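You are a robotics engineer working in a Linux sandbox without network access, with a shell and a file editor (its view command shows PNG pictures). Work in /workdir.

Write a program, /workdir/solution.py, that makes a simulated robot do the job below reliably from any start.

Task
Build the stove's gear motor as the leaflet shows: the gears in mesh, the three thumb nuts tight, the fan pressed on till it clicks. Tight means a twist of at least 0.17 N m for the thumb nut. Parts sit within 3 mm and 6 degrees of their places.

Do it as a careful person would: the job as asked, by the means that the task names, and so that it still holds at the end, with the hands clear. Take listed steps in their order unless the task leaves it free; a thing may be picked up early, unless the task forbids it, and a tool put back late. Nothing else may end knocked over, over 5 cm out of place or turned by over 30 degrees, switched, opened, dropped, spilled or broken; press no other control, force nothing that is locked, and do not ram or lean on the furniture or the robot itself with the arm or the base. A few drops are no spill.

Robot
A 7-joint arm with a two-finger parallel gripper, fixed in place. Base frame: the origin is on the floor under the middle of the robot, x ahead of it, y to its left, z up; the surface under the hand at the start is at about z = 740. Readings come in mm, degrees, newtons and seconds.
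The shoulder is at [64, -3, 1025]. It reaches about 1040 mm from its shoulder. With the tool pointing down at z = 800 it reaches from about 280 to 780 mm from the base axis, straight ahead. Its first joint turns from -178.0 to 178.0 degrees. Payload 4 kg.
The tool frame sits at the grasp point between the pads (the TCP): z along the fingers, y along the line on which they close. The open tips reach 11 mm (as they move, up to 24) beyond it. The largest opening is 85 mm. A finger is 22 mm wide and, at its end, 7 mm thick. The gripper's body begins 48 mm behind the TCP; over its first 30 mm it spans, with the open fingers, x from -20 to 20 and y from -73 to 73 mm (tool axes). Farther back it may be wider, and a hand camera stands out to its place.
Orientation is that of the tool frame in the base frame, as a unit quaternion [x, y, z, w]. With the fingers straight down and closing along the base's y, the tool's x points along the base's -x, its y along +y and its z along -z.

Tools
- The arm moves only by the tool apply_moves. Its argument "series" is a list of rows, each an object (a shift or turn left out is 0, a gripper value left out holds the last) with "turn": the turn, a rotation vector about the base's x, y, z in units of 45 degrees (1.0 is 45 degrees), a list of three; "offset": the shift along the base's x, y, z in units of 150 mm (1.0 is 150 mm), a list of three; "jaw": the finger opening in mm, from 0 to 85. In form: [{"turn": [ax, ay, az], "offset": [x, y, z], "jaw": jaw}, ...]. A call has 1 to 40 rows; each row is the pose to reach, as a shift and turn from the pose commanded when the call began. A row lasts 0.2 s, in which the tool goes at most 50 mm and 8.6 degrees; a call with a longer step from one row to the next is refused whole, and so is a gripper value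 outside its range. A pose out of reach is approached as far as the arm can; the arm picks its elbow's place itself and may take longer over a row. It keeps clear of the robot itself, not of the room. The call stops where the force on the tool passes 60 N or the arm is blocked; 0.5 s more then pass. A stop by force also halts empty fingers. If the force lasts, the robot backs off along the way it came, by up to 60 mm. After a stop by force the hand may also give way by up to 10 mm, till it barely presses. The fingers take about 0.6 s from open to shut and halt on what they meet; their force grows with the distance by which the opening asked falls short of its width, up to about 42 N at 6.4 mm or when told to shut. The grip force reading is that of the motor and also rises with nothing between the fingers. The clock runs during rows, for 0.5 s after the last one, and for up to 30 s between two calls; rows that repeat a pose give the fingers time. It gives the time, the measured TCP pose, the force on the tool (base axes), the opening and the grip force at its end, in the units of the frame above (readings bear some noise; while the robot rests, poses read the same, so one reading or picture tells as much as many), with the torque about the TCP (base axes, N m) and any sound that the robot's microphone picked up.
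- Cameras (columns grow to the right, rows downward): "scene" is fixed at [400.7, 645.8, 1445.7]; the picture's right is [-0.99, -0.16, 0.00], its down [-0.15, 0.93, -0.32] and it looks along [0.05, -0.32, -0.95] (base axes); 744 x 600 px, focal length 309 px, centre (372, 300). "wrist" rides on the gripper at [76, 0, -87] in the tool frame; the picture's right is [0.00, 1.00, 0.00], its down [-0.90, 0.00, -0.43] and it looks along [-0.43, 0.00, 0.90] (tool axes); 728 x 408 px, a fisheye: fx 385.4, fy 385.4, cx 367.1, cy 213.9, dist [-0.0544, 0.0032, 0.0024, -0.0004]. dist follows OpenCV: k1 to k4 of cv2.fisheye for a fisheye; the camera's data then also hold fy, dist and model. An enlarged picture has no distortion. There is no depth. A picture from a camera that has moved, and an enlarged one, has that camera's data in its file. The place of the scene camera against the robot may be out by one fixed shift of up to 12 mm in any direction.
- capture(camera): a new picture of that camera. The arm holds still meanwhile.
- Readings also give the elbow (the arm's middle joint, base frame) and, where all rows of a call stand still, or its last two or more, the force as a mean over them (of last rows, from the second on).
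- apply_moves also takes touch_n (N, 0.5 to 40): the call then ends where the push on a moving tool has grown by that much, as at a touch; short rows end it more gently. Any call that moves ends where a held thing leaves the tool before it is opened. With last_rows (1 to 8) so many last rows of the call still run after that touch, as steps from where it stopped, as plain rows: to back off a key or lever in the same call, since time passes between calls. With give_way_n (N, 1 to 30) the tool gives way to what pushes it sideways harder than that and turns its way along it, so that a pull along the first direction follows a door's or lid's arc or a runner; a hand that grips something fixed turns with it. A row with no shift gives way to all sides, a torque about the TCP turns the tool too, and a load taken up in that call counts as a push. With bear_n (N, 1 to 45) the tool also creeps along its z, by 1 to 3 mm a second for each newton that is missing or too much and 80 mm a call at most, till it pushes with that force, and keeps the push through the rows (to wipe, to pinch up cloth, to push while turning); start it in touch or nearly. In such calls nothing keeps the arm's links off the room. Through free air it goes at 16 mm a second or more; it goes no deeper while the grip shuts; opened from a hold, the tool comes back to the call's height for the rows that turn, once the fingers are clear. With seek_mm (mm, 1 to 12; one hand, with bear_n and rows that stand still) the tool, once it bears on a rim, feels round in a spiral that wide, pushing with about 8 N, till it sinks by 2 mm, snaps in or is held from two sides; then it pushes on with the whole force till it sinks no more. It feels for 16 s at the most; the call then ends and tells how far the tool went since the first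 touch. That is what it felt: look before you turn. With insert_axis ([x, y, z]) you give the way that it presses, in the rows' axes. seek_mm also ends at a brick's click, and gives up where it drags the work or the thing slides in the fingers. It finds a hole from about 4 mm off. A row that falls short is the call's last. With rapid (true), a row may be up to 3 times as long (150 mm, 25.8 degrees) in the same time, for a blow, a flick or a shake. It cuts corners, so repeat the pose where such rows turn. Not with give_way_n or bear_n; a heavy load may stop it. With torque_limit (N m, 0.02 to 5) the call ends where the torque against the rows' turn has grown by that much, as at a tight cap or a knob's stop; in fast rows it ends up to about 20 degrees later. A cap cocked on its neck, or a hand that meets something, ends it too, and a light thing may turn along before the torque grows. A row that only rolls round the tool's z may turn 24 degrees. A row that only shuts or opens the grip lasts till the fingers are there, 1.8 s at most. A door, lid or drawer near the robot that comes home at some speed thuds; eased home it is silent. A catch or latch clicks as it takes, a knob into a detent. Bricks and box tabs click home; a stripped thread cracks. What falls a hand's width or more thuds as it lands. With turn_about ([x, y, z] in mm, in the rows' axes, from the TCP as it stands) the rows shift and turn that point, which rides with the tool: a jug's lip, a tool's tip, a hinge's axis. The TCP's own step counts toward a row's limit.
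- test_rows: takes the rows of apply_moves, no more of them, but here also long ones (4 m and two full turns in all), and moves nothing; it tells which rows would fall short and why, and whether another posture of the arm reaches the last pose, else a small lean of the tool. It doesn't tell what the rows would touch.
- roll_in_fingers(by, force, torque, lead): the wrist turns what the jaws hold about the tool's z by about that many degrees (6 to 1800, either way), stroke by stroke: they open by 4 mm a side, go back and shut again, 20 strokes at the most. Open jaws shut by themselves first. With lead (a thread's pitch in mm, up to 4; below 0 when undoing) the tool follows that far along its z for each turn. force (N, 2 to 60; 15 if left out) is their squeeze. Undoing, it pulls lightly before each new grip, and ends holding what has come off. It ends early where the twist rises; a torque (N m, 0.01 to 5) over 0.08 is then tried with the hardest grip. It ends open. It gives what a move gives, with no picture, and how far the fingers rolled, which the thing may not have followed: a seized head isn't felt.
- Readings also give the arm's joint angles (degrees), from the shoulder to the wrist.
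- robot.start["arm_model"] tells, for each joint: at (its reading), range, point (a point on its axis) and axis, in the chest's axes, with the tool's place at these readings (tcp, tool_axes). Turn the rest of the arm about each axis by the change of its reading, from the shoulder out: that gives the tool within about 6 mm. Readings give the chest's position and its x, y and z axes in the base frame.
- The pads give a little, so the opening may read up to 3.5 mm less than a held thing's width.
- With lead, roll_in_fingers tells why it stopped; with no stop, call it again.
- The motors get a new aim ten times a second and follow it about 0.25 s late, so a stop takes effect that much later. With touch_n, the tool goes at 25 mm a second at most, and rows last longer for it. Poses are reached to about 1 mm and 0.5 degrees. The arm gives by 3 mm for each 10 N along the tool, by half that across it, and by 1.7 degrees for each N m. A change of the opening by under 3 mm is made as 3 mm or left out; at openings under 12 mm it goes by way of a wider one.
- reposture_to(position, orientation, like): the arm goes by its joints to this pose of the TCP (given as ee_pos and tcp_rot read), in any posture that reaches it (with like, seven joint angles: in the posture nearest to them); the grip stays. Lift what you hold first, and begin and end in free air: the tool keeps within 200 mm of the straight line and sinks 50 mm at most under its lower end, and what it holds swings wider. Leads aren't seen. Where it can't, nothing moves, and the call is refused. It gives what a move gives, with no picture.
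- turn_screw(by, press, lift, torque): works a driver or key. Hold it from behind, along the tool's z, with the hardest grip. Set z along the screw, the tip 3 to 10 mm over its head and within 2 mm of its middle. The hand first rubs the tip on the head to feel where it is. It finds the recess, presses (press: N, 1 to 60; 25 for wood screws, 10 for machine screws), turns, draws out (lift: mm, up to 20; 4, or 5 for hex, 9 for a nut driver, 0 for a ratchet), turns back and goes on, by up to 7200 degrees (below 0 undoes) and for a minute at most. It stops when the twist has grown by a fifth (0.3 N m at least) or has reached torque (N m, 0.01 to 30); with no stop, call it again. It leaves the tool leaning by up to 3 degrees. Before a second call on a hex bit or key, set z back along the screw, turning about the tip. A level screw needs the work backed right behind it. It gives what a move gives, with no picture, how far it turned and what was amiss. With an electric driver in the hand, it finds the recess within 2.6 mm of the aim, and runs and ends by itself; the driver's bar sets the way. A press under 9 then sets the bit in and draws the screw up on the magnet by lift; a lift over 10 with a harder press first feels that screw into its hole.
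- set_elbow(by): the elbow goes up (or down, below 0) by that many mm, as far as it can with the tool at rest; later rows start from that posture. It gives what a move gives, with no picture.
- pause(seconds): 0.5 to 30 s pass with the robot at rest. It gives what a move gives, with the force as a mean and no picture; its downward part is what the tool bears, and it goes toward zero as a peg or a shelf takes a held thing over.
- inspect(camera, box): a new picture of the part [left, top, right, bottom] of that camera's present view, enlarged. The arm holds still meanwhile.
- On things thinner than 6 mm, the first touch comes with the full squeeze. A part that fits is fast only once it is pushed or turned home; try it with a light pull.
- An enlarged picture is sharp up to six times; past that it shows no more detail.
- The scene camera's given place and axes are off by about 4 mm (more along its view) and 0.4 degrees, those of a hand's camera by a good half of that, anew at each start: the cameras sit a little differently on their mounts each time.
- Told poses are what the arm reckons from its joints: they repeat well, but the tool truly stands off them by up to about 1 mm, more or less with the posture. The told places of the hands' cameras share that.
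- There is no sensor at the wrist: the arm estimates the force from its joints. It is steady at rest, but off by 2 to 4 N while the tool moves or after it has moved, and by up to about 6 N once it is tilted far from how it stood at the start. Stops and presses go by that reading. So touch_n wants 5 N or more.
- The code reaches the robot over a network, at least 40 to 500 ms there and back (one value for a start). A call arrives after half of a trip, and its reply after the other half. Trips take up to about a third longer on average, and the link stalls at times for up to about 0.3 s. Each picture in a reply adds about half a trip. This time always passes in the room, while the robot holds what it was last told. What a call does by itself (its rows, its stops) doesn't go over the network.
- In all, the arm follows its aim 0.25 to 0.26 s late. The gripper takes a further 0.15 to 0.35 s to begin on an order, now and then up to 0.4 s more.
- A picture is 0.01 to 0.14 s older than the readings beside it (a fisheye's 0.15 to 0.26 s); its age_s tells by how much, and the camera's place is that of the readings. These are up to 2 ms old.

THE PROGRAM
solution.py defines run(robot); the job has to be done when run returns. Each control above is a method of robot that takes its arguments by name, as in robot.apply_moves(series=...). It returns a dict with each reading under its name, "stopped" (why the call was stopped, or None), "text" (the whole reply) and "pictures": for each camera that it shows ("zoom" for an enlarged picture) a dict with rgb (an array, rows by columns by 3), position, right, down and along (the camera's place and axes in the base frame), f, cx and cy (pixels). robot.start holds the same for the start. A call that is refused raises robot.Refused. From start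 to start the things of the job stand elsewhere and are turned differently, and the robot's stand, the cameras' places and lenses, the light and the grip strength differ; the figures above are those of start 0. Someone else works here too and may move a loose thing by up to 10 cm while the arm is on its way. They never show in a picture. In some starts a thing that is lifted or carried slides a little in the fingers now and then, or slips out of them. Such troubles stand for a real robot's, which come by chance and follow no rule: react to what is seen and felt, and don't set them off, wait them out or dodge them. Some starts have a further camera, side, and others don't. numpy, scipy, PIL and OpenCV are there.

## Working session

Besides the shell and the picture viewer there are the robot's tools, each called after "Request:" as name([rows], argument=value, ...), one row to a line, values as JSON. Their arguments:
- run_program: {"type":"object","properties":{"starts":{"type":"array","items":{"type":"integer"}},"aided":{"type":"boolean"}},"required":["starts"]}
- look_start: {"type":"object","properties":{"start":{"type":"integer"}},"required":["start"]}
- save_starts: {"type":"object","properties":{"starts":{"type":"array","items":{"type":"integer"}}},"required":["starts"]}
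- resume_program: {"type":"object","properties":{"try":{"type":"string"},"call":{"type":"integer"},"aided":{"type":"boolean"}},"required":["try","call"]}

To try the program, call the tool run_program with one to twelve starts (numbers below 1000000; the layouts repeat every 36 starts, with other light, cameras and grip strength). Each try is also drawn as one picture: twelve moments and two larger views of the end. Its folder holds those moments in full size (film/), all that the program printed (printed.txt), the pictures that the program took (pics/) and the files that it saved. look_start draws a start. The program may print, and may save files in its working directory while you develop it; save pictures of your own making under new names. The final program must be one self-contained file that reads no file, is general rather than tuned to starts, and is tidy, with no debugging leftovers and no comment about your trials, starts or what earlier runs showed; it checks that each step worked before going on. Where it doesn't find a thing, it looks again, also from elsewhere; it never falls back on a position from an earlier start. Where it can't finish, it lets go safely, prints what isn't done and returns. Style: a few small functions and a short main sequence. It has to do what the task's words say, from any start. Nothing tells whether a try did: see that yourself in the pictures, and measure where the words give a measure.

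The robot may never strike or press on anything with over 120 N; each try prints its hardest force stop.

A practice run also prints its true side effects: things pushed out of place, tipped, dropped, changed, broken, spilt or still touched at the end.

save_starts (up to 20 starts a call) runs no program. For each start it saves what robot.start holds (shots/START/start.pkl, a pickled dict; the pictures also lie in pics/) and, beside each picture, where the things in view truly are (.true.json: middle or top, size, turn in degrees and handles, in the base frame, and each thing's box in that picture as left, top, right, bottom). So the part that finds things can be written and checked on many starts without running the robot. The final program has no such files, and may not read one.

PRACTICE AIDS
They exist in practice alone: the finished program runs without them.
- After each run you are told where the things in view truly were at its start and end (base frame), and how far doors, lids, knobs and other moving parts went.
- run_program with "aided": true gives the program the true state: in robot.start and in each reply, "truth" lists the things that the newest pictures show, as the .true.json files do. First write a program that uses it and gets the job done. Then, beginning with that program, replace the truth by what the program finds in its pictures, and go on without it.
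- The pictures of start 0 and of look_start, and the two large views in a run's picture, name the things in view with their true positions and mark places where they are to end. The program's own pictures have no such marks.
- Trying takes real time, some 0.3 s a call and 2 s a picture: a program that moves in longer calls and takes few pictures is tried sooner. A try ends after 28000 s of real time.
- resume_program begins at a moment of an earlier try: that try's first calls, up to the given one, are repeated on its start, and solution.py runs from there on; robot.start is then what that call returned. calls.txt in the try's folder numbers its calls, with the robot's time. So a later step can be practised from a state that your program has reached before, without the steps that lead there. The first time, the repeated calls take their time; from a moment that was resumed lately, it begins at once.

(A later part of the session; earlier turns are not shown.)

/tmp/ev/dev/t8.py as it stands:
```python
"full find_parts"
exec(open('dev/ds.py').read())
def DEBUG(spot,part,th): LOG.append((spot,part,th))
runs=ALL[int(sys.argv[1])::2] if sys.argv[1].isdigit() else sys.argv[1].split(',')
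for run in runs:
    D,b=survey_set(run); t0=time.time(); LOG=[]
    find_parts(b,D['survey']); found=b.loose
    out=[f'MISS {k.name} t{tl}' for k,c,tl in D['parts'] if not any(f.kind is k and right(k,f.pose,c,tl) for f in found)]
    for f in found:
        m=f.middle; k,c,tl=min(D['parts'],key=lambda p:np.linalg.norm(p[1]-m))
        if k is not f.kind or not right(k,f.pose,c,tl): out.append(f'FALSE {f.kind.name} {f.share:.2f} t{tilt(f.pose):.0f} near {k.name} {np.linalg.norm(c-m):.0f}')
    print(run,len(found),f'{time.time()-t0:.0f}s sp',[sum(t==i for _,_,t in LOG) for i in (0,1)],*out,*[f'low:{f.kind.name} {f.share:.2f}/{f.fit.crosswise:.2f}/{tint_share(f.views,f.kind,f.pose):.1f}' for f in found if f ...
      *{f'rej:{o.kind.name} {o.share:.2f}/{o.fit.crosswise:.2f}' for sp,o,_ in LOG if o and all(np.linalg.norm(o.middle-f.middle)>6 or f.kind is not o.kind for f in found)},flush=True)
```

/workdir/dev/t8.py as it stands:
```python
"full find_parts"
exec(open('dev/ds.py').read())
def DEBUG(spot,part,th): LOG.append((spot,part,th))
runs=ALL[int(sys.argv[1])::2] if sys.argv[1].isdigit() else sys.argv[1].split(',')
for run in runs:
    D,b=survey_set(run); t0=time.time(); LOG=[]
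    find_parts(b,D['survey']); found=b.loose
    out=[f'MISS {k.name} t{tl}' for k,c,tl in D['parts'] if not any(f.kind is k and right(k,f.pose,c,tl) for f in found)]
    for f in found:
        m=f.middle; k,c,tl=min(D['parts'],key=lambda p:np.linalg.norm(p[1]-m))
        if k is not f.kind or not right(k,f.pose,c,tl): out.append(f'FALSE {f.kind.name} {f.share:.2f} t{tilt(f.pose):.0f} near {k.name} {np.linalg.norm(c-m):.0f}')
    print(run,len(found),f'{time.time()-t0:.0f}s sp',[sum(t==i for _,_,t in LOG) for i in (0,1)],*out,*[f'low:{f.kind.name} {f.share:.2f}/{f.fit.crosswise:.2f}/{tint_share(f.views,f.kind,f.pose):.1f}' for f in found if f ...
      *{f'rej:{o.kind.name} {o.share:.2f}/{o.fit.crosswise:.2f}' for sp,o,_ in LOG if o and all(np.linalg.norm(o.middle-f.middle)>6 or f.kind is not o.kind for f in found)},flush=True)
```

```bash
cd /workdir; for s in 46 64 10 28; do echo "--- $s"; grep -v "^ found [a-z ]*\(gear\|nut\|sleeve\|bush\|fan\|coil\|rotor\|plate\) \|^cal\|doubt" runs/029_start$s/log.txt | sed 's/ share ([^)]*)//; s/(0.00 44.0 /(/; s/ moved [0-9.]*//; s/\[err.*//' | cut -c1-130 | head -44; done
```

```text
--- 46
 found bridge 0.83 at (834.4 -121.7 749.8) tilt 87.56 
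 found bridge 0.86 at (834.6 -122.3 749.3) tilt 87.24 
pick bridge grip (10.5) -75.00 tilt 87.45 z 748.88
 set down (623.6 7.2 761.2) tilt 15.20 off 0.28 None
 found bridge 0.85 at (627.6 3.7 749.8) tilt 87.88 
pick bridge grip (11.0) -75.00 tilt 87.88 z 748.91
 set down (623.4 6.9 761.5) tilt 6.81 off 0.99 None
 found bridge 0.86 at (618.7 10.1 749.4) tilt 87.85 
pick bridge grip (10.5) -67.50 tilt 88.01 z 749.11
TROUBLE the fingers met something at the bridge jaw 25.60 at (575.4 4.4 786.5) t 421.40
 found bridge 0.87 at (619.9 9.5 749.8) tilt 88.43 
pick bridge grip (11.0) -75.00 tilt 88.42 z 749.17
 set down (622.8 6.4 763.9) tilt 7.39 off 3.79 row 6: TOUCH
 found bridge 0.86 at (621.5 17.0 749.5) tilt 87.52 
pick bridge grip (10.5) -67.50 tilt 87.75 z 749.06
TROUBLE the fingers met something at the bridge jaw 26.50 at (577.7 18.0 785.9) t 551.70
 found bridge 0.87 at (621.5 16.7 749.7) tilt 88.44 
pick bridge grip (11.0) -75.00 tilt 88.43 z 749.02
 set down (623.8 8.3 760.9) tilt 7.74 off 0.89 None
 found bridge 0.85 at (623.1 4.6 749.6) tilt 88.01 
pick bridge grip (10.5) -67.50 tilt 88.14 z 749.06
 set down (623.3 7.3 761.0) tilt 7.76 off 0.59 None
 found bridge 0.86 at (624.4 10.6 749.7) tilt 88.39 
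pick bridge grip (11.0) -75.00 tilt 88.43 z 748.92
 set down (623.5 7.5 760.8) tilt 7.51 off 0.79 None
 found bridge 0.88 at (618.9 10.2 750.3) tilt 88.41 
pick bridge grip (10.5) -67.50 tilt 88.39 z 749.07
TROUBLE the fingers met something at the bridge jaw 25.60 at (575.7 3.6 785.4) t 840.10
 found bridge 0.87 at (618.8 10.5 749.5) tilt 87.65 
STOPPED end of practice
END cpu 273.35 MB 393
--- 64
 found bridge 0.75 at (377.3 -64.7 750.9) tilt 83.17 
 found bridge 0.88 at (377.8 -64.3 749.7) tilt 87.74 
pick bridge grip (10.5) -67.50 tilt 88.04 z 749.37
TROUBLE the bridge lies otherwise than it seemed jaw 26.90 at (370.3 -117.2 797.5) t 239.50
 found bridge 0.85 at (377.7 -64.6 749.9) tilt 87.82 
pick bridge grip (11.0) -75.00 tilt 88.12 z 749.50
 set down (396.4 144.1 762.0) tilt 14.82 off 0.79 None
 found bridge 0.88 at (391.9 152.3 759.2) tilt 0.00 
KNOCK
 found bridge 0.89 at (420.7 203.1 759.2) tilt 0.00 
KNOCK
 found bridge 0.89 at (411.8 216.6 759.2) tilt 0.00 
KNOCK
 found bridge 0.89 at (403.5 229.0 759.2) tilt 0.00 
KNOCK
 found bridge 0.88 at (395.1 241.3 759.2) tilt 0.00 
KNOCK
 found bridge 0.88 at (386.9 253.5 759.2) tilt 0.00 
KNOCK
 found bridge 0.88 at (395.5 241.3 759.2) tilt 0.00 
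KNOCK
 found bridge 0.87 at (404.6 228.8 759.2) tilt 0.00 
STOPPED end of practice
END cpu 290.75 MB 395
--- 10
 found bridge 0.75 at (834.4 -122.2 749.7) tilt 87.15 
 found bridge 0.80 at (834.2 -122.0 748.7) tilt 87.16 
pick bridge grip (10.5) -75.00 tilt 87.41 z 748.53
 set down (623.4 7.0 761.2) tilt 14.98 off -0.32 row 8: TOUCH
 found bridge 0.82 at (629.6 11.8 749.4) tilt 87.81 
pick bridge grip (11.0) -75.00 tilt 88.05 z 748.99
 set down (623.6 7.5 760.1) tilt 6.62 off -0.97 None
 found bridge 0.87 at (625.9 4.9 759.2) tilt 0.00 
KNOCK
 found bridge 0.87 at (625.8 -11.6 759.2) tilt 0.00 
KNOCK
 found bridge 0.87 at (625.6 -27.1 759.2) tilt 0.00 
KNOCK
 found bridge 0.84 at (625.2 -42.9 759.2) tilt 0.00 
KNOCK
 gone nut 0.36 0.56
 found bridge 0.87 at (624.9 -57.8 759.2) tilt 0.00 
  HEARD heard: thud
KNOCK
STOPPED end of practice
END cpu 2370.44 MB 512
--- 28
 found bridge 0.76 at (377.3 -63.8 748.8) tilt 81.73 
 found bridge 0.84 at (378.4 -64.3 749.7) tilt 87.57 
pick bridge grip (10.5) 67.50 tilt 87.74 z 749.08
 set down (515.0 -95.3 772.7) tilt 14.22 off 0.07 row 8: TOUCH
 found bridge 0.86 at (505.1 -82.9 761.6) tilt 87.64 
 in the way fan
pick fan grip (0.00 0.00 15.0) 0.00 tilt 0.00 z 752.00
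 set down (455.4 -175.8 761.8) tilt 0.12 off -0.13 row 8: TOUCH
 found bridge 0.86 at (505.0 -83.1 761.5) tilt 87.72 
 in the way fan
pick fan grip (0.00 0.00 15.0) 0.00 tilt 0.00 z 752.00
 set down (455.2 -175.9 761.8) tilt 0.11 off 0.07 None
 found bridge 0.86 at (504.8 -82.8 761.7) tilt 87.94 
 in the way fan
pick fan grip (0.00 0.00 15.0) 0.00 tilt 0.00 z 752.00
 set down (455.3 -175.3 761.8) tilt 0.36 off 0.17 None
 found bridge 0.86 at (505.0 -82.9 761.5) tilt 88.38 
 in the way fan
pick fan grip (0.00 0.00 15.0) 0.00 tilt 0.00 z 752.00
 set down (456.6 -176.3 761.8) tilt 0.26 off -0.23 None
 found bridge 0.85 at (504.9 -82.7 761.5) tilt 88.30 
 in the way fan
pick fan grip (0.00 0.00 15.0) 0.00 tilt 0.00 z 752.00
 set down (455.7 -175.8 762.0) tilt 0.36 off 0.07 None
 found bridge 0.86 at (505.0 -82.7 761.5) tilt 88.05 
 in the way fan
pick fan grip (0.00 0.00 15.0) 0.00 tilt 0.00 z 752.00
 set down (455.4 -175.2 761.9) tilt 0.16 off 0.07 None
 found bridge 0.86 at (505.1 -82.7 761.4) tilt 87.53 
 in the way fan
pick fan grip (0.00 0.00 15.0) 0.00 tilt 0.00 z 752.00
 set down (456.3 -175.4 762.0) tilt 0.16 off 0.17 None
 found bridge 0.86 at (505.1 -82.7 761.5) tilt 87.68 
 in the way fan
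pick fan grip (0.00 0.00 15.0) 0.00 tilt 0.00 z 752.00
 set down (455.6 -175.7 762.1) tilt 0.16 off -0.03 None
 found bridge 0.86 at (505.0 -82.6 761.7) tilt 87.99 
STOPPED end of practice
END cpu 508.62 MB 423
```

```bash
cat /tmp/ev/view/o?.txt | grep -c .;  cat /tmp/ev/view/o?.txt | grep "MISS\|FALSE" | cut -c1-200; pgrep -fa t8.py
```

```text
59
011_start27 15 169s sp [41, 26] MISS sleeve t64 FALSE sleeve 0.64 t86 near sleeve 6 low:nut 0.61/0.58/0.4 low:bush 0.57/0.54/0.8 rej:sleeve 0.50/0.32 rej:nylon gear 0.54/0.36 rej:sleeve 0.57/0.48
017_start65 15 69s sp [18, 0] MISS output gear t111 FALSE output gear 0.65 t0 near brass gear 22 rej:output gear 0.58/0.48
020_start71 15 233s sp [36, 0] MISS nylon gear t0 FALSE nylon gear 0.59 t180 near nylon gear 3 low:nylon gear 0.59/0.57/1.0
027_start95 15 59s sp [15, 0] MISS nut t0 FALSE nut 0.76 t8 near nut 2
011_start22 15 131s sp [33, 0] FALSE bush 0.78 t0 near rotor 69 low:brass gear 0.87/0.86/0.2 rej:nylon gear 0.49/0.47
020_start65 15 118s sp [45, 0] MISS output gear t111 FALSE output gear 0.64 t0 near brass gear 22 rej:output gear 0.59/0.50 rej:output gear 0.60/0.51 rej:output gear 0.52/0.46
```

```bash
cd /workdir; ls; wc -l src/*.py dev/r3.py dev/r5.py
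```

```text
dev
pics
runs
shots
solution.py
src
start0
view
   90 src/10_math.py
   89 src/20_shape.py
  156 src/30_models.py
  214 src/40_view.py
  188 src/50_spot.py
  167 src/60_arm.py
  152 src/70_plan.py
  539 src/80_job.py
   64 dev/r3.py
   18 dev/r5.py
 1677 total
```

```bash
cd /workdir; cat src/70_plan.py
```

```text
# ---------------------------------------------------------------- planning grips

SPARE = 8  # how much wider than a part the fingers open


class Grip:
    """A way to hold a part: the tool's pose in the part's frame and the width between the pads.

    The hand leans about the line on which the pads close, and is canted and set aside across it.
    Canted by 90 degrees, it takes the part by its ends.
    """

    def __init__(self, point, azimuth, width, depth, lean=0, cant=0, aside=0, cost=0):
        self.point, self.lean, self.cant, self.aside = np.array(point, float), lean, cant, aside
        self.axis, self.width = heading(azimuth + 90), width + abs(cant) % 90 / 10
        self.cost = cost + abs(lean) / 20 + 0.2 * (lean > 0) + abs(cant) / 5 + abs(aside) / 3
        self.tool = (shift(*point) @ turn(Z * azimuth) @ turn(Y * lean) @ turn(X * cant) @ TOOL_DOWN
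                     @ shift(aside, 0, depth - finger_tip(width)))
        self.hand = gripper(self.width + 1, self.width + SPARE)


@functools.lru_cache
def grips(kind):
    """The grips that the part's own shape allows, the best first."""
    ways = [(0, 0), (0, -6), (0, 6)] + [(cant, 0) for cant in (-10, 10, -20, 20) if kind is BRIDGE]
    found = [Grip(point, azimuth, width, depth, lean, cant, aside, 1.2 * rank + 0.5 * shallow)
             for rank, (point, azimuths, width, depths) in enumerate(HOLDS[kind]) for azimuth in azimuths
             for shallow, depth in enumerate(depths) for lean in np.arange(-180, 180, 7.5) for cant, aside in ways]
    found += [Grip(kind.middle, 0, np.ptp(kind.shape.hull[:, 2]), depth, cant=cant)
              for depth in (4, 0) for cant in (-90, 90) if kind in (BUSH, SLEEVE, NUT)]
    aloft = shift(0, 0, 2 * TABLE)
    return sorted((grip for grip in found if clearance(grip.hand, aloft @ grip.tool, [(kind.shape, aloft)]) > 0.2),
                  key=lambda grip: grip.cost)


def turnings(kind, pose, flips=False):
    """The poses of a part that are all one to the fingers and to its seat."""
    if kind.period >= 180:
        return [pose @ turn(Z * yaw) for yaw in range(0, 360, kind.period)]
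    if tilt(pose) > 3:
        pose = pose @ turn(Z * bearing(pose[2, :3]))
    poses = [pose @ turn(Z * yaw) for yaw in range(0, 360, 15)]
    return poses + [kind.flipped(pose) for pose in poses if flips]


def standoff(kind, pose, grip):
    """The shift of the tool, back from its grip, that takes the fingertips clear above the part."""
    tool = pose @ grip.tool
    overlap = carry(pose, kind.shape.hull)[:, 2].max() - carry(tool, (0, 0, finger_tip(grip.width)))[2]
    return shift(0, 0, -np.clip((overlap + 14) / -tool[2, 2], 25, 55))


def within_reach(*poses):
    return all(posture(pose) is not None for pose in poses)


def likeness(a, b):
    """1 for the same pose, fading to 0 as they get 40 mm or 90 degrees apart."""
    return max(0, 1 - np.linalg.norm(a[:3, 3] - b[:3, 3]) / 40 - np.linalg.norm(turn_between(a, b)) / 90)


class Mover:
    """Plans for moving one part."""

    def __init__(self, bench, part):
        self.bench, self.part, self.things = bench, part, bench.things(part)
        sources = turnings(part.kind, part.pose, part.kind.flips)
        self.take = functools.cache(lambda grip: self.best_tool(grip, sources, 35, 1.0))

    def best_tool(self, grip, poses, rise, least_gap):
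        """The cost and the tool pose of the easiest way to have that grip on the part at one of the poses."""
        options, best = [], (np.inf, None)
        for pose in poses:
            tool = pose @ grip.tool
            slope, sideways, far = 180 - tilt(tool), abs(tool[2, 1]), np.linalg.norm(tool[:3, 3] - self.part.middle)
            if (slope < 72 and sideways < 0.55 and within_reach(tool, moved(tool, Z * rise))
                    and within_reach(tool @ standoff(self.part.kind, pose, grip))):
                stale = 2 * sum(likeness(tool, tried) for tried in self.bench.tried)
                options.append((slope / 40 + 3 * sideways + abs(posture(tool)[6]) / 200 + far / 300 + stale, tool))
        for cost, tool in sorted(options, key=lambda option: option[0]):
            if cost < best[0] and carry(tool, grip.hand.hull)[:, 2].min() > TABLE + least_gap:
                gap = clearance(grip.hand, tool, self.things)
                if gap > least_gap:
                    best = min(best, (cost + max(0, 4 - gap) / 3, tool), key=lambda option: option[0])
        return best

    def plan(self, targets, rise):
        """The best grip, with the tool's poses at both ends, for taking the part to one of targets(grip); or None."""
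        least, best = np.inf, None
        for grip in grips(self.part.kind):
            poses = grip.cost < least and targets(grip)
            if poses and grip.cost + self.take(grip)[0] < least:
                cost, end = self.best_tool(grip, poses, rise, 0.3)
                if grip.cost + self.take(grip)[0] + cost < least:
                    least, best = grip.cost + self.take(grip)[0] + cost, (grip, self.take(grip)[1], end)
        return best

    def to_seat(self, step):
        seats = turnings(step.kind, self.bench.base @ shift(*step.seat))
        return self.plan(lambda grip: seats if step.allows(grip) else [], step.drop + 16)

    def to_rest(self):
        """A plan for setting the part down in a free place: as nearly upright as the hand can get it, else as it lies."""
        kind, spots = self.part.kind, self.bench.free_spots(self.part)

        @functools.cache
        def placed(rotvec, fall):
            centred = turn(rotvec) @ shift(*-kind.middle)
            standing = moved(centred, -Z * carry(centred, kind.shape.hull)[:, 2].min())
            poses = [shift(*spot) @ turn(Z * yaw) @ standing for spot in spots for yaw in range(0, 360, 30)]
            return [moved(pose, Z * fall) for pose in poses if clearance(kind.shape, moved(pose, Z * 4), self.things) > 3]

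        def righted(left, fall):
            return lambda grip: left <= abs(grip.lean) < left + 70 and placed(tuple(grip.axis * -np.sign(grip.lean) * left), fall)

        def as_it_lies(grip):
            tool = self.take(grip)[1]
            return tool is not None and placed(tuple(turn_between(grip.tool, tool).round(3)), 0)

        tilts = [0] + [left for left in (7.5, *range(15, 180, 15)) if left < tilt(self.part.pose) - 25]
        ways = [righted(*way) for way in sorted(itertools.product(tilts, (0, 3, 7)), key=lambda way: way[0] + 4 * way[1])] + [as_it_lies]
        return next(filter(None, (self.plan(way, 60) for way in ways)), None)

    def slides(self):
        """The shifts that the part could be pushed by, those first that bring it into the open and within easy reach."""
        def drawback(by):
            end = self.part.middle + by
            room = min(shape.distance(carry(inverse(pose), [end + Z * 35]))[0] for shape, pose in self.things)
            return max(np.linalg.norm((end - SHOULDER)[:2]), 700) - 2 * min(room, 80) - np.linalg.norm(by) / 10

        def free(by):
            return clearance(self.part.kind.shape, moved(self.part.pose, by + Z * 3), self.things) > 0

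        lanes = [list(itertools.takewhile(free, np.outer(range(10, 80, 10), heading(azimuth)))) for azimuth in range(0, 360, 15)]
        return sorted((min(lane[1:], key=drawback) for lane in lanes if len(lane) > 1), key=drawback)

    def to_push(self):
        """The path, down behind the part and on, by which the shut fingertips can push it somewhere better; or None."""
        hand, hull = gripper(0), carry(self.part.pose, self.part.kind.shape.hull)
        leans = sorted(itertools.product(range(-60, 61, 20), repeat=2), key=np.linalg.norm)
        for by, lean, twist in itertools.product(self.slides(), leans, range(0, 360, 90)):
            tool, way = turn(Z * bearing(by)) @ turn((*lean, 0)) @ turn(Z * twist) @ TOOL_DOWN, unit(by)
            tips = carry(tool, hand.hull[hand.hull[:, 2] > finger_tip(0) - 9])
            tips += (offset := self.part.middle - tips.mean(0))
            tool = moved(tool, offset + way * ((hull @ way).min() - (tips @ way).max() - 3) + Z * (hull[:, 2].min() - tips[:, 2].min() + 3))
            path = [tool @ shift(0, 0, -45), tool, moved(tool, by + 3 * way)]
            if (within_reach(*path, path[2] @ shift(0, 0, -45))
                    and all(clearance(hand, pose, self.bench.things()) > 1 for pose in path[:2])
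                    and all(clearance(hand, between(*path[1:], share), self.things) > 1.5 for share in np.linspace(1, 0, 10))):
                return path
        return None
```

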